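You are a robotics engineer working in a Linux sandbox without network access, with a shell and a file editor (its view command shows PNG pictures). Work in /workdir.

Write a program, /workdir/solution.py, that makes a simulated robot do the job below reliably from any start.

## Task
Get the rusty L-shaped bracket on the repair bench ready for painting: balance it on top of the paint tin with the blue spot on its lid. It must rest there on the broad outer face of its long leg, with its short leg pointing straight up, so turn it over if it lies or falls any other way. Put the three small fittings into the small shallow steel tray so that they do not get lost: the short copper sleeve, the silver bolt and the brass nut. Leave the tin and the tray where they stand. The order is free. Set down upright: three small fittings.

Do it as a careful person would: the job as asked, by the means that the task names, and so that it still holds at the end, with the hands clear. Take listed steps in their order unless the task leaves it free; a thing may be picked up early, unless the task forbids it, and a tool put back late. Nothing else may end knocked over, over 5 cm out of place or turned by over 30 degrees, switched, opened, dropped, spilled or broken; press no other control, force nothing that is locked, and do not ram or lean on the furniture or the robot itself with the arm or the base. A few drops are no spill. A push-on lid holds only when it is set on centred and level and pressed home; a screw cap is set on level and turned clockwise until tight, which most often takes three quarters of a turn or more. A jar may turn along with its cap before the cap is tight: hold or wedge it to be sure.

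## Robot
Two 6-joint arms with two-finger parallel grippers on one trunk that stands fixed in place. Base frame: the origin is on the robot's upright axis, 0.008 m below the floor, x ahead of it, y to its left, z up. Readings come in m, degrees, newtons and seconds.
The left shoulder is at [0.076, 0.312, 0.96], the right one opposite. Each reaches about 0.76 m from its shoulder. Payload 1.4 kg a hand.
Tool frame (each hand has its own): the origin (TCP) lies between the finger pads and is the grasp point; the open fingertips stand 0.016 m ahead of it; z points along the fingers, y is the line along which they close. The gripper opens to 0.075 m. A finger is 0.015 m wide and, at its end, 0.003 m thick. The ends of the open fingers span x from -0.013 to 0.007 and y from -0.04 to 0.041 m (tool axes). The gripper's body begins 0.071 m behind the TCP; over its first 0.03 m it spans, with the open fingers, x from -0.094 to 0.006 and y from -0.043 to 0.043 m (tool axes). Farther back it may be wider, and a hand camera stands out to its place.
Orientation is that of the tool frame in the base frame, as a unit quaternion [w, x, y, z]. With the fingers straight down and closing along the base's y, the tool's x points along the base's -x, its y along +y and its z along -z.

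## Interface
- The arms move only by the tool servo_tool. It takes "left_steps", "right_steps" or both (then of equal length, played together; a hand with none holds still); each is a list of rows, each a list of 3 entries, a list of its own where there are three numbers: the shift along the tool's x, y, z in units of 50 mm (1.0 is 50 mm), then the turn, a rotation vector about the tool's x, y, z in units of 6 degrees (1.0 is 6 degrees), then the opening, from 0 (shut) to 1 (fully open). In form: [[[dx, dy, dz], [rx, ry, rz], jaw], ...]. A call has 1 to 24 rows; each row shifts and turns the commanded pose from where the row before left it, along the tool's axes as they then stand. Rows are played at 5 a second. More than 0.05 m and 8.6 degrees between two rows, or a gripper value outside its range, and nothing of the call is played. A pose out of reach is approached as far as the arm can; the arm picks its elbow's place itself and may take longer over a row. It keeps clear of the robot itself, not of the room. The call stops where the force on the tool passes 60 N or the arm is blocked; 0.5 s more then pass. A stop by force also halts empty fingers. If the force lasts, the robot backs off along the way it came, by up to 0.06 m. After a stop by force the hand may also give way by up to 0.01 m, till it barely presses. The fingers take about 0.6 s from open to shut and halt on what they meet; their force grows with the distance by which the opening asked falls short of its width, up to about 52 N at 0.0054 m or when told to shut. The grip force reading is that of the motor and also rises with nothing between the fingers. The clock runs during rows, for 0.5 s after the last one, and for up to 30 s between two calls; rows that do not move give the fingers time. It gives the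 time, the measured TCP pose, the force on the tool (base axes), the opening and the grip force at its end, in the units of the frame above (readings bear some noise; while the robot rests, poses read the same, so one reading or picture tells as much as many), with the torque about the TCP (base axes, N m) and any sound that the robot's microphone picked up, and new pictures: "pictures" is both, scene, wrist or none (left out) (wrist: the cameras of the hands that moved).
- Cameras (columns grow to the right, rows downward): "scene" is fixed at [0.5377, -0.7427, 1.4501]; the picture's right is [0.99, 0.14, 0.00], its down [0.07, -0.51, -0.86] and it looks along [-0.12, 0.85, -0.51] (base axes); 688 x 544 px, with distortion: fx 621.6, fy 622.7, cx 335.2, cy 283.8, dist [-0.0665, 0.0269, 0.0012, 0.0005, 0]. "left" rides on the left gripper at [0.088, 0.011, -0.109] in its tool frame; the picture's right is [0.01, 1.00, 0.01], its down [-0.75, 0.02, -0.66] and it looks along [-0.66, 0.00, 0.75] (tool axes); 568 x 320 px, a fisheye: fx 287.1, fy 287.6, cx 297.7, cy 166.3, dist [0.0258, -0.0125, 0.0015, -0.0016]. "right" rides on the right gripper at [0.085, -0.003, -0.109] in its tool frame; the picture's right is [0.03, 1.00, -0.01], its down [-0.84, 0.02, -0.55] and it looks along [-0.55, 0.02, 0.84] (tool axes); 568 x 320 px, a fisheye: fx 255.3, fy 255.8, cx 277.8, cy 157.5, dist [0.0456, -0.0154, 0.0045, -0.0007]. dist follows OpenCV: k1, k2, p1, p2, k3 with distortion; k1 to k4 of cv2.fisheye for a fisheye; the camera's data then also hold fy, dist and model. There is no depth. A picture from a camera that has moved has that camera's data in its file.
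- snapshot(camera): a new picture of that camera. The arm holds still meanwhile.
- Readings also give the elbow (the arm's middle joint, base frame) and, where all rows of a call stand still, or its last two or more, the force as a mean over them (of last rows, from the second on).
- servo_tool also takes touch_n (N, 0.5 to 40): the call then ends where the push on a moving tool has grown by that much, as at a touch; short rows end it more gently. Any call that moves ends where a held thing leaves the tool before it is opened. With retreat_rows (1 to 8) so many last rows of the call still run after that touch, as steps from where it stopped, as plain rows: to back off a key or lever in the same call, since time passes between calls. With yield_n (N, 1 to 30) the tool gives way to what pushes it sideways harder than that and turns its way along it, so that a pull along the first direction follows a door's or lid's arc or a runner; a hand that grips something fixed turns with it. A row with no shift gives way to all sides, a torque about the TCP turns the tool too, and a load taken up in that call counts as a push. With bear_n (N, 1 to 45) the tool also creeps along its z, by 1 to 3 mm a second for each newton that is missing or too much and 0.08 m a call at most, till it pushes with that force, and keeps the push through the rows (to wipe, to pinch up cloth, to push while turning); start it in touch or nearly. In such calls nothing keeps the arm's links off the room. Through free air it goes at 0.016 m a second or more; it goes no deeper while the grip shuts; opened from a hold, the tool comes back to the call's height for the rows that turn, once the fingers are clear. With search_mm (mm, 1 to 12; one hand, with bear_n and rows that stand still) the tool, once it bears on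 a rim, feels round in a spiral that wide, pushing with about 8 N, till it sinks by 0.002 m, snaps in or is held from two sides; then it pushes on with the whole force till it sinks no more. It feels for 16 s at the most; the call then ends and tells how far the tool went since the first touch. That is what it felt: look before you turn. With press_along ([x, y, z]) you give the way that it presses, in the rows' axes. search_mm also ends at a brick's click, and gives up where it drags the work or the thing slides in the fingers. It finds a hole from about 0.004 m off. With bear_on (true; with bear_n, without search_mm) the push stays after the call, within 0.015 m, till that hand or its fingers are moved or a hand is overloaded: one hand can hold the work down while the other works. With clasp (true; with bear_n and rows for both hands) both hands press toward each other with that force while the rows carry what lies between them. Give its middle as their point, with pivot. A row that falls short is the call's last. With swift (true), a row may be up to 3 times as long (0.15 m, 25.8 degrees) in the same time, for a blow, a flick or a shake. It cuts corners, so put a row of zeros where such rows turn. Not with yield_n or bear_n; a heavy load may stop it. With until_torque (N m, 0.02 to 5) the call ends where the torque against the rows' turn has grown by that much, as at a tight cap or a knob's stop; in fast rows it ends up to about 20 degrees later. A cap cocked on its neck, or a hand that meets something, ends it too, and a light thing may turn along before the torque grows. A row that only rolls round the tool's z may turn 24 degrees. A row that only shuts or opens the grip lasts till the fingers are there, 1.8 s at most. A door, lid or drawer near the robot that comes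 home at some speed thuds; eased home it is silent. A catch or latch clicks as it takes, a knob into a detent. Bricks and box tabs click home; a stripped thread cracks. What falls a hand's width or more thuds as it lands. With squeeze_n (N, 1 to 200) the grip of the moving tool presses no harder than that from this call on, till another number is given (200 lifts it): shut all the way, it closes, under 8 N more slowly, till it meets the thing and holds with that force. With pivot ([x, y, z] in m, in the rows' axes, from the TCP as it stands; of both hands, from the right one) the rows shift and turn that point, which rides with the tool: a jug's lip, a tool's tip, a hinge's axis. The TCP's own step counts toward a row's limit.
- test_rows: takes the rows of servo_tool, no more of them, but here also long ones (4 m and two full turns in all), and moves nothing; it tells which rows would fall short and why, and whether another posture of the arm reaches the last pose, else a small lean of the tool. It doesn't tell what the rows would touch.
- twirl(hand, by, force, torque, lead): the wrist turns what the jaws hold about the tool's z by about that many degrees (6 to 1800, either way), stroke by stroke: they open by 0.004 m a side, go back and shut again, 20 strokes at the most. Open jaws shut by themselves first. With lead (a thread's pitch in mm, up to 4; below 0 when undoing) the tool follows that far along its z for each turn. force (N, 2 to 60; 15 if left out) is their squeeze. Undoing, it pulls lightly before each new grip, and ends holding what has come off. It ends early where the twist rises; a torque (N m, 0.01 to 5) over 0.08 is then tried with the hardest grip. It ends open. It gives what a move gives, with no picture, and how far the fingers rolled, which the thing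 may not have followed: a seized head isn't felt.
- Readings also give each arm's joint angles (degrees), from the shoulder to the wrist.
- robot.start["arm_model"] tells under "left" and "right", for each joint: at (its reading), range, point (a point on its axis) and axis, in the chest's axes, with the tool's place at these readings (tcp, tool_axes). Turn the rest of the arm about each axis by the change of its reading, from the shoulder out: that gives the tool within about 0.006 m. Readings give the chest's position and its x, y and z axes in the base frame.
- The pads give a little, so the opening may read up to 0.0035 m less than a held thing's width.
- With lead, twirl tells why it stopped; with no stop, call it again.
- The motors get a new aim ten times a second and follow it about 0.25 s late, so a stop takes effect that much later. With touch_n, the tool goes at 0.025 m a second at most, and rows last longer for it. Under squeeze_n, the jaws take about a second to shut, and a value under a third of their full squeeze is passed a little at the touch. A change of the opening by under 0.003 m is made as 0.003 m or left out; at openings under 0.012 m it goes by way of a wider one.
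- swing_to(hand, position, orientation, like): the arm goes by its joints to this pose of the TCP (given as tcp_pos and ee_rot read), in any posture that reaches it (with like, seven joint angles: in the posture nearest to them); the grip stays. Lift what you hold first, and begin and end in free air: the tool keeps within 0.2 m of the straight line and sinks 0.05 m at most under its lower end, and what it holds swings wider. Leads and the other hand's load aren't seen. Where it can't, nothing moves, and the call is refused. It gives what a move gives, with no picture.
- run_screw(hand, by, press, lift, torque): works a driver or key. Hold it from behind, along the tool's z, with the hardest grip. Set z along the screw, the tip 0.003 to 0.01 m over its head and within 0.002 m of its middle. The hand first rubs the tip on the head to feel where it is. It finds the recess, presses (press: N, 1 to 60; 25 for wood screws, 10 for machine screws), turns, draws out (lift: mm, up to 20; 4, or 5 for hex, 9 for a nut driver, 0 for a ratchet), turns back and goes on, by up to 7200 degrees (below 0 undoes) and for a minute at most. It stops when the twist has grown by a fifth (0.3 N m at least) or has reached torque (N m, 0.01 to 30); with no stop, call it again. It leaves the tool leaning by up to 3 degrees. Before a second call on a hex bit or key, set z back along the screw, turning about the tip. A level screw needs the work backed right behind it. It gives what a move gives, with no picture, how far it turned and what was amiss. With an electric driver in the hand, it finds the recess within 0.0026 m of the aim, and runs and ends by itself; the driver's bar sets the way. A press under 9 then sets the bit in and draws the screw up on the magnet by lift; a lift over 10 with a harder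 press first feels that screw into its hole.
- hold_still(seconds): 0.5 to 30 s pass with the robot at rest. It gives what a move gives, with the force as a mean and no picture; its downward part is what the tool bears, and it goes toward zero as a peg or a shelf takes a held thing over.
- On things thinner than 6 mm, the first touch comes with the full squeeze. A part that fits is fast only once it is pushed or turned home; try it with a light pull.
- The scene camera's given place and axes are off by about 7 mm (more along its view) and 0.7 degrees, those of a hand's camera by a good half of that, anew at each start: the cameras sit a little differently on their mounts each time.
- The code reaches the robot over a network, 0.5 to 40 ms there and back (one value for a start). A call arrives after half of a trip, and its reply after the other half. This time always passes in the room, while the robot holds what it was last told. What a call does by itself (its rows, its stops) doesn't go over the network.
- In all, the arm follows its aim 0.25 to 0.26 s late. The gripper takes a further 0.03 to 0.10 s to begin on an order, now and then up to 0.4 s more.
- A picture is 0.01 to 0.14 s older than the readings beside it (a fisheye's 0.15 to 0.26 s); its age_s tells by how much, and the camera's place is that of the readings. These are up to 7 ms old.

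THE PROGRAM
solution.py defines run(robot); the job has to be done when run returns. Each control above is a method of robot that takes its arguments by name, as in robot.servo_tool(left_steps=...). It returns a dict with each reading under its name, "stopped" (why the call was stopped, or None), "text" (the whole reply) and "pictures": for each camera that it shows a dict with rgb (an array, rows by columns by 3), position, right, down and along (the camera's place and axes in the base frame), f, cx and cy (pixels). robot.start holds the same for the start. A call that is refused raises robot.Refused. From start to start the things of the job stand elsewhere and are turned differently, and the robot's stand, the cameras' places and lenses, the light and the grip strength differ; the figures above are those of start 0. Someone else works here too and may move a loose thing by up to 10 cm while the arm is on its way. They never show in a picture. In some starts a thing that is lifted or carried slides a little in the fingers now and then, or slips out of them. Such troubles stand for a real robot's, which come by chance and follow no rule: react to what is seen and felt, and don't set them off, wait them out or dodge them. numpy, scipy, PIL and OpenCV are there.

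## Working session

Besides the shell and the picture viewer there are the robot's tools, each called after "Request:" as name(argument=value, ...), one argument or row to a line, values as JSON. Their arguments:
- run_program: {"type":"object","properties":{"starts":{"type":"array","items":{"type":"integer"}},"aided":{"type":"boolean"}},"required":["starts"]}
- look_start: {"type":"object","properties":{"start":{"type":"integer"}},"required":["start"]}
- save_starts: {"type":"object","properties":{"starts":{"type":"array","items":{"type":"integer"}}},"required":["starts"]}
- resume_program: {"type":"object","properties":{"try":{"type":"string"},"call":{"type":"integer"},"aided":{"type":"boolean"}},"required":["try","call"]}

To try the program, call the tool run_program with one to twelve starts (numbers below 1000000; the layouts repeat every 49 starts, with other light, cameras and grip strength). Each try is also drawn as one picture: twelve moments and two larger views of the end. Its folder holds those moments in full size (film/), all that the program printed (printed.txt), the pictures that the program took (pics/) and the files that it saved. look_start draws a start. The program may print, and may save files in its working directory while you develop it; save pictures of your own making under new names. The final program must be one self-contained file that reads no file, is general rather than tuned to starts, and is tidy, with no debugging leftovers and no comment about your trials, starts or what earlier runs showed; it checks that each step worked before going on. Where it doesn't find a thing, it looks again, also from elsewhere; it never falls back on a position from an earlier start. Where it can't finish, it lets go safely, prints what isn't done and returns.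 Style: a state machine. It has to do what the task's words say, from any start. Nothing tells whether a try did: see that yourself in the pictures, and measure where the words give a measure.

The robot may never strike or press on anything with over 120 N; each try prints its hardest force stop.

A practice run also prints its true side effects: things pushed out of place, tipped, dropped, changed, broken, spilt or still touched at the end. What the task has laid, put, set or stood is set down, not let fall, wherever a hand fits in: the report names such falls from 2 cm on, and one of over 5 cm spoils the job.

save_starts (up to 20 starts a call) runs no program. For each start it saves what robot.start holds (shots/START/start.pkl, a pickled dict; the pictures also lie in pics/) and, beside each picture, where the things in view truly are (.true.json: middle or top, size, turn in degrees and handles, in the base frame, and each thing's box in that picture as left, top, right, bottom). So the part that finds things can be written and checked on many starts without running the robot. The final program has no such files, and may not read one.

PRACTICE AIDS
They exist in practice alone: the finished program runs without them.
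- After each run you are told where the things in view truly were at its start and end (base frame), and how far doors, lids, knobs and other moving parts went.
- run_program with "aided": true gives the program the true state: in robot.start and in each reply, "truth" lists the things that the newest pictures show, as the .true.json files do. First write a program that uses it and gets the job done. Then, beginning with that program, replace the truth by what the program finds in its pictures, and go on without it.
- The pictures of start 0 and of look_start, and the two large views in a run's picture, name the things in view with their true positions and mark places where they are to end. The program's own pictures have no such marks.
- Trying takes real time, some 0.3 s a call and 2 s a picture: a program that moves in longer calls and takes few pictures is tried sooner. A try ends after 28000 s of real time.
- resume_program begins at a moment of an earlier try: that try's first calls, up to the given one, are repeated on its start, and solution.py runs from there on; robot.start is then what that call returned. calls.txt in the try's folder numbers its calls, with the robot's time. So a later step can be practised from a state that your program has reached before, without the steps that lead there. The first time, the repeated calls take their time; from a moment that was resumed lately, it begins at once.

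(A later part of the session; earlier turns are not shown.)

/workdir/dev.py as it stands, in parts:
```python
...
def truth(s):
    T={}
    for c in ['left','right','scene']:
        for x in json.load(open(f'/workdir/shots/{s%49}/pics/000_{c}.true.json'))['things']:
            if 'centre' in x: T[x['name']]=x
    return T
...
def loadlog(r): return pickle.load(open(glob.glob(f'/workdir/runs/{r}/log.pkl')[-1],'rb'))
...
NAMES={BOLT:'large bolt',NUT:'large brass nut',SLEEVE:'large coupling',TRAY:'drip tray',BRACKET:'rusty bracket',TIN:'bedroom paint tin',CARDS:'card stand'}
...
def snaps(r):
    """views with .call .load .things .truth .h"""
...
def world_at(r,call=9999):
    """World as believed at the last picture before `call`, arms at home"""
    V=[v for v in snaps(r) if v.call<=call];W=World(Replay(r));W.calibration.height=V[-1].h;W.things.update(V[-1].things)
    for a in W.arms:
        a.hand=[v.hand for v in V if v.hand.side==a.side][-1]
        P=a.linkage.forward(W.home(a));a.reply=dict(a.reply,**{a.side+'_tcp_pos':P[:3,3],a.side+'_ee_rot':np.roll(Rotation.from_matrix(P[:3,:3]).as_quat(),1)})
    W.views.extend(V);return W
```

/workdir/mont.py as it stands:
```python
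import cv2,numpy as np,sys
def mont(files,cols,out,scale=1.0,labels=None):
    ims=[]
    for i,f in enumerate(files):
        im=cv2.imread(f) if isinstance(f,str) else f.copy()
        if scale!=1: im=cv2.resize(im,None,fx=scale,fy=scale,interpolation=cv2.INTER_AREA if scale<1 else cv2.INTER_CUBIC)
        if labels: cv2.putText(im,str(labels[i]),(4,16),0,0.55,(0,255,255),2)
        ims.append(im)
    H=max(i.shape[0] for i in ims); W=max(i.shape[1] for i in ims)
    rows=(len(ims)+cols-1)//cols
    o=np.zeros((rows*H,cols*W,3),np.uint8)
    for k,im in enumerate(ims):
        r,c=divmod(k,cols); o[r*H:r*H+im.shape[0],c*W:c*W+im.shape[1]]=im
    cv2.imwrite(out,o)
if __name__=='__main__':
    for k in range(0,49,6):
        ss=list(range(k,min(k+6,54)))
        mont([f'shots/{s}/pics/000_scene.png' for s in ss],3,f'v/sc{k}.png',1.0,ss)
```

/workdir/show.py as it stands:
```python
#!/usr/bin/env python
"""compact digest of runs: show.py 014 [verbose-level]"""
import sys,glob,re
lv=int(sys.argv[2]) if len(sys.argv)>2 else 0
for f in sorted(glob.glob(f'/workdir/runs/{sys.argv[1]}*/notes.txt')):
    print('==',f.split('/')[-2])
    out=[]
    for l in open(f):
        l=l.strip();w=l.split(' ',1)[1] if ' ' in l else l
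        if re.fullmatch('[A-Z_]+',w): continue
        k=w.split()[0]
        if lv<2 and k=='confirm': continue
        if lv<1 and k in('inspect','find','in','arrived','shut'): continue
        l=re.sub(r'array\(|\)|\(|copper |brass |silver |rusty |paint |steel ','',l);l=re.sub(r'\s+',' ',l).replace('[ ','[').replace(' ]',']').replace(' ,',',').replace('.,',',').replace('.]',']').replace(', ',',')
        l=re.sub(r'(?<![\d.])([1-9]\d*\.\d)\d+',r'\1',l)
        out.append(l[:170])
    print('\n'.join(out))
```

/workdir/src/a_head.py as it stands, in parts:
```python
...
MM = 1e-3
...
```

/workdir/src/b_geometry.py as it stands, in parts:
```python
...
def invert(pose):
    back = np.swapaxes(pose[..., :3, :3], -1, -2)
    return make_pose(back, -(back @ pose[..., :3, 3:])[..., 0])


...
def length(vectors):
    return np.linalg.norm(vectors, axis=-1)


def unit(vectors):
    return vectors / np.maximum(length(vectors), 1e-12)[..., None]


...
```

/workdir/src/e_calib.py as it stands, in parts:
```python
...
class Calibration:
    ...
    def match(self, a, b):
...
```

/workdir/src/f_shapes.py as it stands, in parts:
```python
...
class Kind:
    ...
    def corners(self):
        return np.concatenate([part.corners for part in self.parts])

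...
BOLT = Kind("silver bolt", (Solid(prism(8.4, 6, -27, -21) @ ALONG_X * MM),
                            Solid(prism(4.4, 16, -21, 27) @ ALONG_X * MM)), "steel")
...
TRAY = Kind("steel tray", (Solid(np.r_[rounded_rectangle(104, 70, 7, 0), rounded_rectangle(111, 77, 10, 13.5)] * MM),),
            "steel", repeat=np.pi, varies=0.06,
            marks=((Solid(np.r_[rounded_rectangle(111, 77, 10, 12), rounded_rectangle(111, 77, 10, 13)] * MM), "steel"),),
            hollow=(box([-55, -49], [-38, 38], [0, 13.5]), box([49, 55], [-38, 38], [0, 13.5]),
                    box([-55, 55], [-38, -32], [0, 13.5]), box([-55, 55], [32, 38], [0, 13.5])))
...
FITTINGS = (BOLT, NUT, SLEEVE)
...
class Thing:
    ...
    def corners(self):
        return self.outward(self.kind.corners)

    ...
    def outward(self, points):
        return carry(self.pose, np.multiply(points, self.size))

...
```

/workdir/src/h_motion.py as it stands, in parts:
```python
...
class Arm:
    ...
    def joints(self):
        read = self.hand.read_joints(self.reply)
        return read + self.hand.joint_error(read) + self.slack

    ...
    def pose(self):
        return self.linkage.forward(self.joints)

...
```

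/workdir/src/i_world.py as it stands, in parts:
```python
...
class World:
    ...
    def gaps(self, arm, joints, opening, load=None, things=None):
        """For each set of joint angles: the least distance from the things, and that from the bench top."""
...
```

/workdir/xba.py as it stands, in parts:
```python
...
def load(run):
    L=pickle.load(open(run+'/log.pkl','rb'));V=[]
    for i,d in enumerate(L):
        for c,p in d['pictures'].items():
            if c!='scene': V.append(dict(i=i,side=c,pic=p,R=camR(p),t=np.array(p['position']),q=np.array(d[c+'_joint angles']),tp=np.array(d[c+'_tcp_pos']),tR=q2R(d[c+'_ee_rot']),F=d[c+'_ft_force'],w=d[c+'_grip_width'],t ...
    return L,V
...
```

View /workdir/v/a.png

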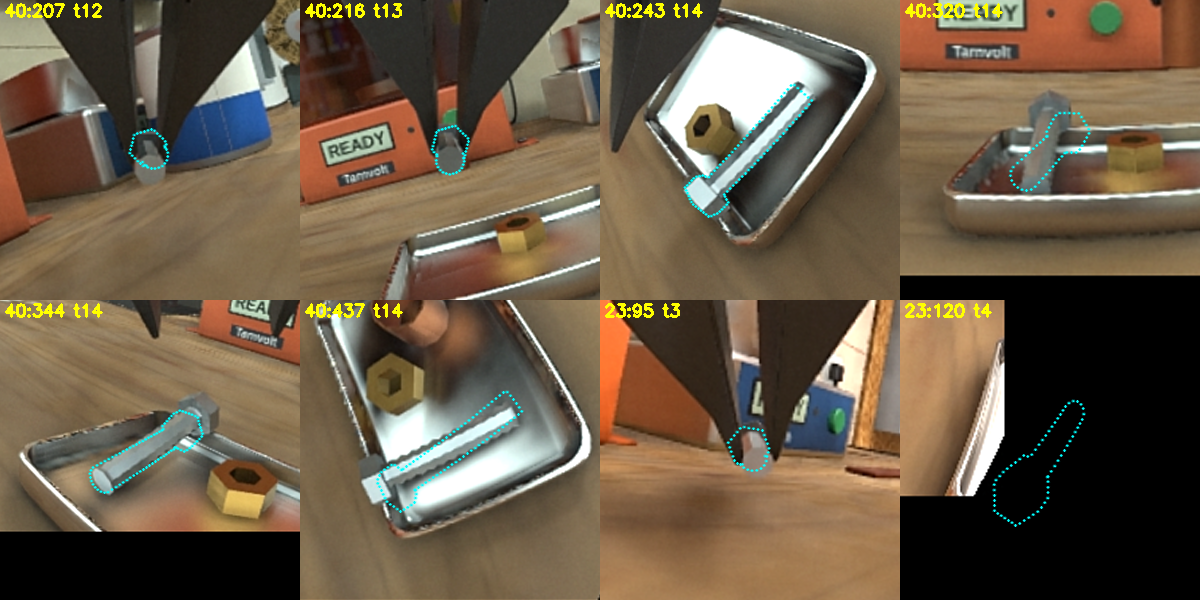

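```bash
cd /workdir && cat > t34.py <<'EOF'
"""placement errors of fittings relative to the tray: planned vs true, inspected vs true"""
from dev import *
def rel(v,k):
    t,T=v.truth[NAMES[k]],v.truth['drip tray'];return (np.array(t['centre'])-T['centre'])[:2],t['tilt']
def mid(t): return t.outward([(t.kind.corners.min(0)+t.kind.corners.max(0))/2])[0]
for r in sorted(sum((glob.glob('runs/'+a) for a in sys.argv[1:]),[])):
    r=r[5:];V=snaps(r);o=[]
    for k in FITTINGS:
        for i in range(1,len(V)-2):
            if V[i-1].load is not None and V[i-1].load.kind is k and V[i].load is None and k in V[i].things and TRAY in V[i].things:
                p=V[i].things[k];T=V[i].things[TRAY]
                if length(p.position-T.position)>.06: continue
                tr,tilt=rel(V[i+1],k);ax=p.pose[:2,:2] if k is BOLT else np.eye(2)
                e1=(tr-(mid(p)-T.position)[:2])@ax/MM;q=V[i+2].things.get(k);e2=(tr-(mid(q)-V[i+2].things[TRAY].position)[:2])@ax/MM if q and TRAY in V[i+2].things else np.array([99,99])
                d=length(np.array(V[i+1].truth['drip tray']['centre'])-V[i-1].truth['drip tray']['centre'])/MM
                o.append(f'{k.name[-4:]} {e1[0]:.0f},{e1[1]:.0f}/{e2[0]:.0f},{e2[1]:.0f} t{V[i-1].truth[NAMES[k]]["tilt"]}>{tilt}'+(f' TRAY{d:.0f}' if d>2 else ''))
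    print(r[:3],r[9:],' | '.join(o),[V[-1].truth[NAMES[k]]['tilt'] for k in FITTINGS])
EOF
python t34.py '02[124]*'
```

```text
021 11 bolt -2,3/-1,2 t4>4 |  nut 1,-2/0,-1 t2>0 | eeve -0,-0/0,-1 t2>0 [4, 0, 0]
021 14 bolt 0,1/1,1 t4>4 |  nut 4,-1/-1,-0 t1>0 [4, 0, 90]
021 15  [4, 0, 0]
021 17 bolt -1,0/-5,-2 t14>4 TRAY6 |  nut 2,-1/1,-0 t1>0 | eeve 2,-2/1,1 t1>0 [4, 0, 0]
021 20 bolt 0,-5/-1,0 t4>4 |  nut 1,1/-0,-0 t0>0 | eeve 5,-1/0,-0 t1>0 [4, 0, 0]
021 22 bolt -4,1/-0,-1 t3>4 |  nut -1,-1/-0,-1 t0>0 | eeve 1,0/2,-1 t1>0 TRAY4 [4, 0, 0]
021 27 bolt -6,2/-2,1 t3>4 |  nut 0,-1/-1,-1 t0>0 | eeve 1,1/-0,1 t1>0 [4, 0, 0]
021 28 bolt 0,-3/1,0 t3>4 |  nut 1,0/-1,-0 t1>0 | eeve 7,-3/-1,2 t2>0 [4, 0, 0]
021 36 bolt 2,-0/-0,2 t3>4 |  nut -1,-1/-1,-1 t1>0 | eeve 2,-0/-0,-0 t1>0 [4, 0, 0]
021 45 bolt 2,-1/2,0 t5>4 |  nut 1,0/0,1 t1>0 | eeve 1,-0/-0,-0 t0>0 [4, 0, 0]
022 10 bolt -6,-4/-4,-0 t4>4 |  nut 2,1/0,-0 t1>0 | eeve 1,-1/-0,1 t1>0 TRAY2 [4, 0, 0]
022 11 bolt -7,5/1,2 t4>4 |  nut 2,-2/0,0 t2>0 | eeve 2,-0/0,-0 t1>0 [4, 0, 0]
022 12 bolt -2,1/-0,0 t4>4 |  nut -2,-0/-1,-1 t2>0 | eeve 3,1/1,-1 t1>0 [4, 0, 0]
022 13 bolt 6,-2/1,-1 t14>4 |  nut 1,-1/0,-0 t1>0 TRAY2 | eeve -2,-1/-1,1 t1>0 TRAY2 [4, 0, 0]
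022 14 bolt 2,2/-0,-0 t4>4 |  nut 1,-2/-1,-1 t1>0 [4, 0, 90]
022 15 bolt 2,-7/-0,-1 t3>4 |  nut -1,-4/-1,0 t1>0 | eeve 1,-3/0,1 t0>0 [4, 0, 0]
022 18 bolt -2,-0/-1,0 t3>4 |  nut -1,-2/-0,-1 t1>0 | eeve 4,0/1,0 t2>0 [4, 0, 0]
022 4 bolt 1,-4/-0,-2 t4>4 |  nut 1,1/-0,1 t1>0 | eeve -2,1/0,0 t1>0 [4, 0, 0]
024 14 bolt 5,2/9,2 t5>4 |  nut 3,-3/0,-1 t1>0 | eeve 2,-1/-0,0 t1>0 [4, 0, 0]
024 23 bolt -3,1/1,-1 t12>4 |  nut 3,-0/-0,1 t0>0 | eeve 2,-1/-0,-0 t0>0 [4, 0, 0]
024 24 bolt -0,-1/0,1 t2>4 |  nut 1,-1/-1,0 t1>0 | eeve 3,-3/-1,1 t2>0 [4, 0, 0]
024 25 bolt -0,7/1,3 t24>4 TRAY4 |  nut 4,-4/1,-1 t1>0 | eeve 5,-4/-0,-1 t0>0 [4, 0, 0]
024 26 bolt 2,1/-7,2 t3>4 TRAY8 |  nut 6,-5/1,0 t1>0 TRAY4 | eeve 4,1/-0,0 t1>0 [4, 0, 0]
024 29 bolt 5,7/1,1 t3>4 |  nut 7,-4/1,0 t1>0 | eeve 2,-2/-0,0 t1>0 [4, 0, 0]
024 30 bolt 1,1/0,-0 t15>4 |  nut 2,-1/1,-1 t1>0 | eeve 3,-2/0,-0 t1>0 [4, 0, 0]
024 40 bolt -9,0/2,-2 t13>14 |  nut 2,-3/0,-0 t1>0 | eeve 5,-1/1,-0 t1>0 [14, 0, 0]
```

```bash
cd /workdir && cat > t35.py <<'EOF'
"""t35.py RUN KIND: hand track round the set-down, gaps to the tray"""
from dev import *
r=sys.argv[1];k=globals()[sys.argv[2]];V=snaps(r);L=loadlog(r)
i=[i for i in range(1,len(V)) if V[i-1].load is not None and V[i-1].load.kind is k and V[i].load is None][-1]
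W=world_at(r,V[i+2].call);arm=[a for a in W.arms if a.side==V[i-1].hand.side][0];arm.slack=V[i-1].slack
T=W.things[TRAY];print('tray before/after',V[i-1].things[TRAY].position*1e3,V[i].things[TRAY].position*1e3,T.position*1e3,T.size,'true',V[i-1].truth['drip tray']['centre'],V[i+1].truth['drip tray']['centre'],V[i+1].truth['drip tray']['size'])
T=V[i].things[TRAY];held=invert(V[i-1].tool)@V[i-1].load.pose;p=V[i].things[k];print('found',(W.things[k].position-p.position)/MM)
for c in range(V[i-1].call,V[i].call):
    if arm.side+'_steps' not in L[c][1]: break
    arm.reply=L[c][2];print(c,((arm.pose@held)[:3,3]-p.position).round(4)/MM,arm.opening,'gap %.1f'%(W.gaps(arm,arm.joints[None],arm.opening,things=[T])[0][0]/MM))
print('y',arm.pose[:3,1],'z',V[i-1].tool[:3,2])
EOF
python t35.py 024_start26 BOLT; python t35.py 024_start29 NUT;  python show.py 024_start29 2 | grep -E "nut|arrived" | cut -c1-130 | head -12
```

```text
tray before/after [430.678 209.833 907.65 ] [430.951 209.956 907.653] [427.829 214.403 907.753] 0.9690218307087947 true [0.437, 0.212, 0.914] [0.434, 0.219, 0.914] [0.106, 0.074, 0.013]
found [-11.03    0.168  -3.765]
97 [-2.2  0.8 45.6] 0.0086 gap 35.4
98 [ 0.8 -0.6 40.1] 0.0086 gap 29.9
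99 [ 0.1 -0.5 28.5] 0.0086 gap 23.4
100 [-0.6 -0.3 20.7] 0.0086 gap 18.2
101 [ 0.1  0.1 16.6] 0.0086 gap 16.3
102 [-0.1  0.6 13.3] 0.0086 gap 15.7
103 [ 0.6 -0.2 10.7] 0.0086 gap 15.6
104 [-0.7 -0.2  8. ] 0.0086 gap 16.5
105 [-0.6 -0.2  6.8] 0.0086 gap 16.0
106 [-1.4  0.2  5.8] 0.0086 gap 16.5
107 [ 0.1 -0.1  4.8] 0.0086 gap 15.4
108 [-0.1  0.   3. ] 0.0086 gap 14.5
109 [ 0.7 -0.5  0.6] 0.0086 gap 14.9
110 [ 1.8 -1.3  0.7] 0.0086 gap 14.9
111 [ 2.8 -1.   1.2] 0.0086 gap 13.9
112 [ 4.4 -1.8  1.4] 0.0346 gap 13.1
113 [-3.1  1.4 36.2] 0.0346 gap 26.3
114 [13.4 14.5 52.4] 0.0346 gap 36.8
y [-0.959  0.158 -0.233] z [ 0.467  0.355 -0.81 ]
tray before/after [504.168  69.873 890.777] [504.174  70.014 890.627] [504.263  70.339 890.906] 1.0321413838483713 true [0.506, 0.072, 0.901] [0.506, 0.072, 0.901] [0.114, 0.079, 0.014]
found [ 6.861 -3.679  0.28 ]
145 [-8.3  0.3 43.9] 0.0211 gap 33.9
146 [-4.7 -1.  41.8] 0.0211 gap 31.9
147 [-2.4 -1.  34. ] 0.0211 gap 23.9
148 [-1.9 -1.4 24.1] 0.0211 gap 19.9
149 [-1.4 -1.  15.7] 0.0211 gap 15.3
150 [-1.2  0.2 12.7] 0.0211 gap 15.6
151 [-0.2  1.   9.3] 0.0211 gap 13.8
152 [0.2 0.8 6.4] 0.0211 gap 11.9
153 [1.3 0.1 4.4] 0.0211 gap 12.9
154 [1.2 0.1 2.9] 0.0211 gap 12.8
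155 [0.9 0.2 1.4] 0.0211 gap 11.4
156 [ 2.5 -0.   0.8] 0.0211 gap 10.5
157 [ 4.4 -0.8  0.7] 0.0211 gap 10.1
158 [ 5.6 -1.2  0.9] 0.0211 gap 10.8
159 [ 5.8 -1.5  1.2] 0.0363 gap 8.9
160 [-7.1  3.4 33.6] 0.0363 gap 23.4
161 [17.8 -9.4 61.7] 0.0363 gap 40.0
y [-0.428  0.738 -0.522] z [ 0.631  0.113 -0.767]
[45] find nut [0.74,0,[0.653,0.266,0.894],0.74,0,[0.653,0.266,0.894],0.74,0,[0.653,0.266,0.894]]
[79] inspect nut [0.82,0,0.82,0,0.82,0,0.82,0] [1.0,0.981,[0.657,0.265,0.896],[1.3,-0.081,-0]]
[83] confirm nut 0.0 0.82 0.0 [0.403 -1.5 0]
[91] confirm nut 0.83 0.82 1.0 [-0.429 -1.1 0]
[98] arrived 0.1 [2.2 -0.393 0.91] [-0.801 0.192 0.071]
[126] plan nut 0 tray left 1.2 w 20 [[-2,50,56,35,7,9],46,0.0,[-32,28,91,30,-25,-34],36,0.0]
[130] confirm nut 0.76 0.82 1.0 [-0.464 0.696 0]
[137] arrived -0.4 [0.237 0.689 0.465] [-0.069 -0.591 0.62]
[140] in hand nut 0.72 0.73 0.65 [-2.9 -0.382 4.0] [3.0 -1.1 1.6]
[145] in hand nut 0.7 0.74 0.65 [-2.7 -0.308 3.8] [1.6 -1.0 -0.374]
[165] inspect nut [0.69,0,0.68,0,0.68,0,0.67,0] [1.0,0.942,[0.504,0.081,0.9],[6.7,-3.7,0]]
[177] arrived 0.4 [0.241 -0.4 -0.364] [0.08 -0.548 -0.066]
```

```bash
cd /workdir && cat > t36.py <<'EOF'
"""outward slide of the hand round set-downs"""
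from dev import *
import re
R=[]
for r in sorted(sum((glob.glob('runs/'+a) for a in sys.argv[1:]),[])):
    L=loadlog(r[5:]);kind=None
    for l in open(r+'/notes.txt'):
        m=re.match(r'\[(\d+)\] (\w+) ?(.*)',l)
        if not m: continue
        if m[2]=='plan': kind=m[3];side='left' if ' left ' in l else 'right'
        if m[2]=='RELEASE' and 'bracket' not in kind and 'drag' not in kind:
            c=int(m[1]);P=np.array([L[i][2][side+'_tcp_pos'] for i in range(c-6,c+2)]);b=np.array([.06,.3 if side=='left' else -.3,0]);u=unit((P[-1]-b)*[1,1,0])
            z=(P[:,2]-P[-3,2])/MM;k=np.argmax(z<.6);o=(P-P[k])@u/MM;R.append([5-k,o[k]-o[max(k-1,0)],o[-3],o[-2]-o[-3],o[-1]-o[-2]])
R=np.array(R);print(len(R),'steps after touch, slide in touch step, after it, relax, open\n',R.mean(0),R.std(0),R.max(0))
EOF
python t36.py '02[124]*'
```

```text
80 steps after touch, slide in touch step, after it, relax, open
 [1.637 0.14  1.043 0.241 0.221] [1.132 0.848 0.893 0.555 0.765] [5.    2.195 4.142 1.867 5.38 ]
```

```bash
cd /workdir; ls; wc -l src/*
```

```text
aimat.py
bak
build.py
dev.py
devtail.py
ed.py
handpics.pkl
mkx.py
mont.py
moved.py
pics
runs
shots
show.py
snap.py
solution.py
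src
start0
summ.py
t0.py
t1.py
t10.py
t11.py
t12.py
t13.py
t14.py
t15.py
t16.py
t17.py
t18.py
t19.py
t19b.py
t2.py
t20.py
t21.py
t22.py
t23.py
t24.py
t25.py
t26.py
t27.py
t28.py
t29.py
t3.py
t30.py
t31.py
t32.py
t33.py
t34.py
t35.py
t36.py
t4.py
t5.py
t6.py
t7.py
t8.py
t9.py
ta.py
te.py
tilts.py
v
x1.py
x2.py
x3.py
xb.py
xba.py
xfit.py
xlib.py
xshow.py
xtruth.py
    28 src/a_head.py
    96 src/b_geometry.py
    71 src/c_linkage.py
   151 src/d_camera.py
   156 src/e_calib.py
   152 src/f_shapes.py
   252 src/g_vision.py
   197 src/h_motion.py
   180 src/i_world.py
   195 src/j_finder.py
   389 src/k_plan.py
   324 src/l_job.py
  2191 total
```

```bash
cd /workdir; cat src/a_head* src/b_geom* src/d_camera* src/f_shapes*
```

```text
"""Puts three small fittings into a steel tray and balances an L-shaped bracket on a paint tin.

The hand cameras survey the bench. Their pictures also correct the arms' pose readings. Each thing is
found by fitting its shape to the pictures, and is measured again from close by before it is taken.
A state machine (class Job) moves the things one by one and checks every step.

Lengths are in metres and angles in radians. Poses are 4 x 4 matrices in the robot's base frame.
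"""
import copy
import enum
import itertools
from collections import Counter
from contextlib import suppress
from dataclasses import dataclass, replace
from functools import cached_property, partial

import cv2
import numpy as np
from scipy import ndimage, sparse
from scipy.sparse.csgraph import connected_components
from scipy.spatial import ConvexHull
from scipy.spatial.transform import Rotation

MM = 1e-3
DEG = np.pi / 180
X, Y, Z = range(3)
UP = np.array([0, 0, 1.0])
FULL_OPENING = 75 * MM
# ---------------------------------------------------------------------------------------- geometry

def turn(axis, angle):
    """Rotation about a coordinate axis, for one angle or an array of them."""
    i, j = (axis + 1) % 3, (axis + 2) % 3
    matrix = np.zeros(np.shape(angle) + (3, 3))
    matrix[..., axis, axis] = 1
    matrix[..., i, i] = matrix[..., j, j] = np.cos(angle)
    matrix[..., j, i] = np.sin(angle)
    matrix[..., i, j] = -np.sin(angle)
    return matrix


def make_pose(rotation=np.eye(3), position=(0, 0, 0)):
    shape = np.broadcast_shapes(np.shape(rotation)[:-2], np.shape(position)[:-1])
    pose = np.zeros(shape + (4, 4))
    pose[..., :3, :3], pose[..., :3, 3], pose[..., 3, 3] = rotation, position, 1
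    return pose


def invert(pose):
    back = np.swapaxes(pose[..., :3, :3], -1, -2)
    return make_pose(back, -(back @ pose[..., :3, 3:])[..., 0])


def shifted(pose, shift):
    return make_pose(pose[..., :3, :3], pose[..., :3, 3] + shift)


def carry(pose, points):
    """Points (n x 3) given in a pose's frame, in the frame that the pose itself is given in."""
    return np.asarray(points) @ np.swapaxes(pose[..., :3, :3], -1, -2) + pose[..., None, :3, 3]


def length(vectors):
    return np.linalg.norm(vectors, axis=-1)


def unit(vectors):
    return vectors / np.maximum(length(vectors), 1e-12)[..., None]


def at_most(vector, limit):
    return unit(vector) * min(length(vector), limit)


def cross_matrix(vectors):
    return np.cross(np.eye(3), vectors[..., None, :])


def rotation_vector(matrix):
    return Rotation.from_matrix(matrix).as_rotvec()


def rotation_matrix(vector):
    return Rotation.from_rotvec(vector).as_matrix()


def difference(goal, pose):
    """The shift and the rotation vector that lead from a pose to the goal."""
    return (goal - pose)[:3, 3], rotation_vector(goal[:3, :3] @ pose[:3, :3].T)


def grid(*axes):
    """All combinations of the given values, one to a row."""
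    return np.stack(np.meshgrid(*axes, indexing="ij"), -1).reshape(-1, len(axes)).astype(float)


def ring(radius, count, height=0.0):
    angles = np.arange(count) * 2 * np.pi / count
    return np.c_[radius * np.cos(angles), radius * np.sin(angles), np.full(count, height)]


def prism(radius, count, bottom, top):
    return np.r_[ring(radius, count, bottom), ring(radius, count, top)]


class Solid:
    """A convex body, given by its corners."""

    def __init__(self, corners):
        self.corners = np.asarray(corners, float)
        self.planes = np.unique(ConvexHull(self.corners).equations.round(7), axis=0)
        self.low, self.high = self.corners.min(0), self.corners.max(0)

    def distance(self, points):
        """A lower bound of each point's distance from the body; negative inside."""
        return (points @ self.planes[:, :3].T + self.planes[:, 3]).max(-1)

    def hides(self, eye, points):
        """Whether the body cuts the line of sight from the eye to each point."""
        gap = eye @ self.planes[:, :3].T + self.planes[:, 3]
        rate = (points - eye) @ self.planes[:, :3].T + 1e-12
        enters = np.where(rate < 0, -gap / rate, 0).max(-1)
        leaves = np.where(rate > 0, -gap / rate, 1).min(-1)
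        return np.maximum(enters, 0) < np.minimum(leaves, 0.995)
# ----------------------------------------------------------------------------------------- cameras

class Lens:
    """A hand camera's fisheye."""

    def __init__(self, picture):
        self.focal = np.array([picture["f"], picture["fy"]])
        self.centre = np.array([picture["cx"], picture["cy"]])
        self.bend = np.r_[np.asarray(picture["dist"])[3::-1], 1]
        self.size = np.array(picture["rgb"].shape[1::-1])

    def project(self, points):
        angle = np.minimum(np.arctan2(length(points[..., :2]), points[..., 2]), 1.6)
        radius = angle * np.polyval(self.bend, np.minimum(angle, 1.3) ** 2)
        return unit(points[..., :2]) * radius[..., None] * self.focal + self.centre

    def rays(self, pixels):
        flat = (pixels - self.centre) / self.focal
        angle = radius = length(flat)
        for _ in range(8):
            angle = radius / np.polyval(self.bend, np.minimum(angle, 1.3) ** 2)
        return np.concatenate([unit(flat) * np.sin(angle)[..., None], np.cos(angle)[..., None]], -1)


def sample(image, pixels, outside=0):
    """The image's values at sub-pixel places."""
    flat = pixels.reshape(-1, 2).astype(np.float32)
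    padded = np.pad(flat, ((0, 512 - len(flat) % 512), (0, 0))).reshape(-1, 512, 2)
    values = cv2.remap(image, padded, None, cv2.INTER_LINEAR, borderValue=(outside,) * 4)
    return values.reshape(-1, *image.shape[2:])[:len(flat)].reshape(pixels.shape[:-1] + image.shape[2:])


class HandModel:
    """What is known of one arm and its camera, with the errors of their readings."""

    BASE_SPREAD = np.array([10, 10, 6]) * MM
    MOUNT_SPREAD = np.r_[[0.45 * DEG] * 3, [4.5 * MM] * 3]
    TIP_CORNERS = np.array([[6.3, 39.6, 16], [6.3, -39.6, 16]]) * MM

    def __init__(self, side, start):
        picture = start["pictures"][side]
        self.side = side
        self.nominal = Linkage([0.06, 0.3 if side == "left" else -0.3, start["chest position"][Z]])
        self.lens = Lens(picture)
        axes = Rotation.from_matrix(np.c_[picture["right"], picture["down"], picture["along"]])
        self.given_mount = invert(self.read_pose(start)) @ make_pose(axes.as_matrix(), picture["position"])
        self.spread = np.r_[Linkage.ERROR_SPREAD, self.BASE_SPREAD, self.MOUNT_SPREAD]
        self.errors = np.zeros(len(self.spread))
        self.tip_rays = None
        self.lit = np.ones(picture["rgb"].shape[:2], bool)

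    def read_pose(self, reply):
        w, x, y, z = reply[self.side + "_ee_rot"]
        return make_pose(Rotation.from_quat([x, y, z, w]).as_matrix(), reply[self.side + "_tcp_pos"])

    def read_joints(self, reply):
        return self.nominal.inverse(self.read_pose(reply))

    def joint_error(self, q):
        return self.nominal.error_terms(q) @ self.errors[:-9]

    @property
    def linkage(self):
        return Linkage(self.nominal.base + self.errors[-9:-6])

    @property
    def mount(self):
        rotation = rotation_matrix(self.errors[-6:-3]) @ self.given_mount[:3, :3]
        return make_pose(rotation, self.given_mount[:3, 3] + self.errors[-3:])

    def open_view(self, opening):
        """The part of the picture that is lit and not covered by the hand itself."""
        covered = (~self.lit).astype(np.uint8)
        for corners in gripper_parts(opening):
            edges = np.linspace(corners[:, None], corners[None], 5).reshape(-1, 3)
            outline = cv2.convexHull(self.lens.project(carry(invert(self.mount), edges)).astype(np.int32))
            cv2.fillConvexPoly(covered, outline, 1)
        margin = 31 if self.tip_rays is None else 9
        return 1 - cv2.dilate(covered, cv2.getStructuringElement(cv2.MORPH_ELLIPSE, (margin, margin)))

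    def find_fingertips(self, pictures):
        """Finds what stays put in all pictures: the open fingers' tips and the lens's dark corners."""
        lights = np.max(pictures, axis=3)
        corners = length(self.lens.rays(np.moveaxis(np.indices(self.lit.shape)[::-1], 0, -1))[..., :2]) > 0.8
        self.lit = ~(corners & (cv2.blur(lights.max(0), (5, 5)) < 30))
        offsets = grid(np.arange(-30, 45, 0.25), np.arange(-35, 35, 0.25))[:, ::-1].reshape(300, 280, 2)

        def tip_near(expected, still):
            patch = sample(cv2.GaussianBlur(still, (0, 0), 0.7), expected + offsets)
            labels, _ = ndimage.label(patch < np.percentile(patch, [3, 60]).mean())
            finger = offsets[labels == np.bincount(labels[labels > 0]).argmax()]
            end = finger[:, 1].min()
            return expected + [finger[finger[:, 1] < end + 2, 0].mean(), end]

        stills = np.percentile(lights, [60, 70, 80, 90, 100], axis=0).astype(np.float32)
        tips = [np.median([tip_near(expected, still) for still in stills], 0)
                for expected in self.lens.project(carry(invert(self.given_mount), self.TIP_CORNERS))]
        self.tip_rays = self.lens.rays(np.array(tips))


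def gripper_parts(opening):
    """Corners of the two fingers and of the gripper's body, in the tool frame."""
    # Each station of a finger: z, its two edges in x, and its thickness.
    stations = [(16, 7, -6, 3), (0, 8, -19, 7), (-20, 8, -36, 12), (-50, 8, -70, 20), (-71, 8, -95, 28)]
    finger = np.array([(x, y, z) for z, *edges, thick in stations for x in edges for y in (0, thick)]) * MM
    finger[:, Y] += opening / 2
    return [finger, finger * [1, -1, 1], grid([-97, 7], [-47, 47], [-95, -71]) * MM]


class View:
    """One picture of a hand camera."""

    def __init__(self, hand, reply):
        self.hand = hand
        self.rgb = np.ascontiguousarray(reply["pictures"][hand.side]["rgb"], np.uint8)
        self.read = hand.read_joints(reply)
        self.opening = reply[hand.side + "_grip_width"]
        self.terms = hand.nominal.error_terms(self.read)
        self.slack = np.zeros(6)
        self.clear = self.tints = None
        self.locate()

    def compare_with_wood(self, bench_points):
        """Gives each pixel's redness, yellowness and lightness, each reckoned from those of the bench."""
        self.clear = self.hand.open_view(self.opening)
        pixels = self.project(bench_points)
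        colours = sample(self.rgb, pixels[sample(self.clear, pixels) > 0]) + 1.0
        warmth = colours[:, :2] / colours[:, 1:]
        colours = colours[((warmth > 1.08) & (warmth < 2.2)).all(1)]
        wood = np.median(colours, axis=0) if len(colours) > 50 else np.array([150, 115, 80])
        ratio = (self.rgb / wood).astype(np.float32)
        light = ratio.mean(2, keepdims=True) + 0.1
        self.tints = np.concatenate([-np.diff(ratio, axis=2) / light, 0.4 * np.log(light)], 2)

    def locate(self):
        """Works out where the camera truly was, by what is known of the reading errors."""
        joints = self.read + self.terms @ self.hand.errors[:-9] + self.slack
        self.joint_points, self.joint_axes, self.tool = self.hand.linkage.chain(joints)
        self.pose = self.tool @ self.hand.mount
        self.eye = self.pose[:3, 3]

    def project(self, points):
        return self.hand.lens.project((points - self.eye) @ self.pose[:3, :3])

    def rays(self, pixels):
        return self.hand.lens.rays(pixels) @ self.pose[:3, :3].T

    def on_level(self, pixels, height):
        """Where the pixels' rays meet a level plane."""
        rays = self.rays(pixels)
        return self.eye + rays * (height - self.eye[Z]) / np.minimum(rays[..., Z:], -1e-3)
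# ------------------------------------------------------------------------------------------ shapes

def box(xs, ys, zs):
    return Solid(grid(xs, ys, zs) * MM)


def rounded_rectangle(long, wide, radius, height):
    arc = ring(radius, 16, height) @ turn(Z, np.pi / 16)
    return arc + np.sign(arc) * [long / 2 - radius, wide / 2 - radius, 0]


@dataclass(frozen=True, eq=False)
class Kind:
    """The shape of a thing in its own frame, in which it stands upright."""

    name: str
    parts: tuple                    # its convex parts
    finish: str = "any"             # its colour
    downs: tuple = ((0, 0, -1),)    # for each way of resting, upright first: the direction that points down
    repeat: float = 2 * np.pi       # the turn about its z after which it looks the same; 0 if it is round
    marks: tuple = ()               # (part, colour) of what it is known by, if not by its whole outline
    mouths: tuple = ()              # the ends of its bore
    hollow: tuple = ()              # its walls, if a hand may reach into it
    varies: float = 0.02            # by what share its size may differ

    @cached_property
    def looks(self):
        return self.marks or [(part, self.finish) for part in self.parts] + [(mouth, "dark") for mouth in self.mouths]

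    @cached_property
    def skin(self):
        """Points all over it, some millimetres apart."""
        points = np.concatenate([np.linspace(part.corners[:, None], part.corners[None], 25).reshape(-1, 3)
                                 for part in self.parts])
        return np.r_[self.corners, points[np.unique((points / (8 * MM)).round(), axis=0, return_index=True)[1]]]

    @cached_property
    def corners(self):
        return np.concatenate([part.corners for part in self.parts])

    @cached_property
    def radius(self):
        return length(self.corners).max()

    @cached_property
    def rests(self):
        """Its pose on a level top, for each way of resting."""
        planes = Solid(self.corners).planes
        faces = [planes[(planes[:, :3] @ down).argmax()] for down in self.downs]
        axes = [unit(np.cross(face[:3], [0, 0, -1]) + [0, 1e-9, 0]) for face in faces]
        return [make_pose(rotation_matrix(axis * np.arccos(np.clip(-face[Z], -1, 1))), [0, 0, -face[3]])
                for face, axis in zip(faces, axes)]


ALONG_X = turn(Y, -np.pi / 2) @ turn(X, np.pi / 2)
FLAT_OR_ON_EDGE = ((0, 0, -1), (0, -1, 0))
SLEEVE = Kind("copper sleeve", (Solid(prism(11.6, 20, -12.2, 12.2) * MM),), "copper", FLAT_OR_ON_EDGE, 0,
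              mouths=tuple(Solid(prism(10.3, 20, 0.99 * end, end) * MM) for end in (-12.2, 12.2)), varies=0.13)
NUT = Kind("brass nut", (Solid(prism(11.8, 6, -4.8, 4.8) * MM),), "brass", FLAT_OR_ON_EDGE, np.pi / 3,
           mouths=tuple(Solid(prism(5.9, 6, 0.99 * end, end) * MM) for end in (-4.8, 4.8)), varies=0.13)
BOLT = Kind("silver bolt", (Solid(prism(8.4, 6, -27, -21) @ ALONG_X * MM),
                            Solid(prism(4.4, 16, -21, 27) @ ALONG_X * MM)), "steel")
BRACKET = Kind("rusty bracket", (box([-80, 80], [-15, 15], [0, 5]), box([-80, -75], [-15, 15], [0, 60])), "rust",
               ((0, 0, -1), (0, -1, 0), (0, 1, 0), (-1, 0, 0), (0.35, 0, 1)))
TIN_BODY = Solid(prism(53, 40, -61, 61) * MM)
TIN = Kind("paint tin", (TIN_BODY,), "blue", repeat=0,
           marks=((Solid(prism(26.5, 32, 60.9, 61) * MM), "blue"), (TIN_BODY, "any")))
TRAY = Kind("steel tray", (Solid(np.r_[rounded_rectangle(104, 70, 7, 0), rounded_rectangle(111, 77, 10, 13.5)] * MM),),
            "steel", repeat=np.pi, varies=0.06,
            marks=((Solid(np.r_[rounded_rectangle(111, 77, 10, 12), rounded_rectangle(111, 77, 10, 13)] * MM), "steel"),),
            hollow=(box([-55, -49], [-38, 38], [0, 13.5]), box([49, 55], [-38, 38], [0, 13.5]),
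                    box([-55, 55], [-38, -32], [0, 13.5]), box([-55, 55], [32, 38], [0, 13.5])))
CARDS = Kind("card stand", (Solid(prism(82, 16, 0, 32) * MM), Solid(prism(70, 16, 0, 100) * MM)))
FITTINGS = (BOLT, NUT, SLEEVE)
LOOSE = (TIN, TRAY, BRACKET, SLEEVE, NUT, BOLT)
GOAL = {BRACKET: TIN, **dict.fromkeys(FITTINGS, TRAY)}
TRAY_FLOOR = 4 * MM
TIN_LID = 61 * MM
BRACKET_BALANCE = -12 * MM  # along the long leg, between its middle and the centre of mass

# The machines that are fixed to the bench, in the bench's frame: its origin lies under the paint shaker's
# green button, x points into the shaker and y along the bench.
MACHINES = Kind("machines", (
    box([5, 270], [-60, 201], [0, 322]), box([-6, 10], [-68, 201], [88, 322]),      # shaker and its door
    box([8, 50], [-87, 228], [0, 12]), box([-46, 0], [165, 191], [150, 260]),       # its feet and handle
    Solid((prism(17, 16, -5, 10)[:, ::-1] + [0, 0, 50]) * MM),  # its button
    box([25, 200], [322, 535], [0, 212]), box([3, 30], [353, 387], [143, 172]),     # shredder and switch
    box([16, 180], [-385, -165], [0, 75]), box([25, 170], [-375, -175], [70, 140]),  # cleaner and basket
    box([-2, 20], [-350, -310], [20, 60]),                                          # its button
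    Solid((prism(79, 16, -25, 20) @ turn(X, -np.pi / 2) + [-104, -685, 150]) * MM),  # wire wheel
    box([-26, -16], [-714, -656], [65, 238]), box([-135, -16], [-714, -656], [228, 238]),  # its guard
    box([-180, -28], [-890, -705], [0, 8]), box([-180, -28], [-885, -722], [0, 95]),  # its foot
    box([-168, -40], [-885, -712], [88, 214]), box([-202, -178], [-845, -819], [30, 62]),  # its motor and switch
    box([130, 400], [-1500, 1500], [380, 1000]), box([270, 400], [-1500, 1500], [0, 1000]),  # drawers, wall
    box([-360, 300], [700, 1500], [0, 300])))                                       # the next table's jars
UNSEEN = Kind("things not yet found", (box([-350, 120], [-1020, 660], [0, 125]),))
WORK_AREA = np.array([[-340, -780], [130, 570]]) * MM
BENCH_TOP = box([-345, 120], [-1020, 660], [-1000, 1000])


@dataclass(frozen=True, eq=False)
class Thing:
    kind: Kind
    pose: np.ndarray
    size: float = 1.0
    score: float = 0.0      # how well the pictures show it there
    seen: float = 0.0       # the share of its outline that was in view

    @property
    def position(self):
        return self.pose[:3, 3]

    @property
    def rest(self):
        """The number of the way of resting that its pose is nearest to."""
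        return int(np.argmax([rest[Z, :3] @ self.pose[Z, :3] for rest in self.kind.rests]))

    @property
    def settled(self):
        """The thing after it has rocked into the nearest way of resting."""
        rest = self.kind.rests[self.rest]
        axis = np.cross(self.pose[:3, :3] @ rest[Z, :3], UP)
        rotation = rotation_matrix(unit(axis) * np.arcsin(min(length(axis), 1))) @ self.pose[:3, :3]
        return replace(self, pose=make_pose(rotation, [*self.position[:2], self.foot + rest[Z, 3] * self.size]))

    @property
    def corners(self):
        return self.outward(self.kind.corners)

    @property
    def foot(self):
        return self.corners[:, Z].min()

    def outward(self, points):
        return carry(self.pose, np.multiply(points, self.size))

    def inward(self, points):
        return (points - self.position) @ self.pose[:3, :3] / self.size

    def hides(self, eye, points):
        return np.any([part.hides(self.inward(eye), self.inward(points)) for part in self.kind.hollow or self.kind.parts], 0)

    def gap(self, centres, radii, most=40 * MM):
        """Its least distance from each set of balls, as far as that is under the given one."""
        local = self.inward(centres).astype(np.float32)
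        radii = np.broadcast_to(radii, local.shape[:-1])
        least = np.full(radii.shape, most)
        low, high = local.min(-2), local.max(-2)
        for part in self.kind.hollow or self.kind.parts:
            near = np.maximum(low - part.high, part.low - high).max(-1) < most + radii.max(-1)
            least[near] = np.minimum(least[near], part.distance(local[near]) * self.size - radii[near])
        return least.min(-1)
```

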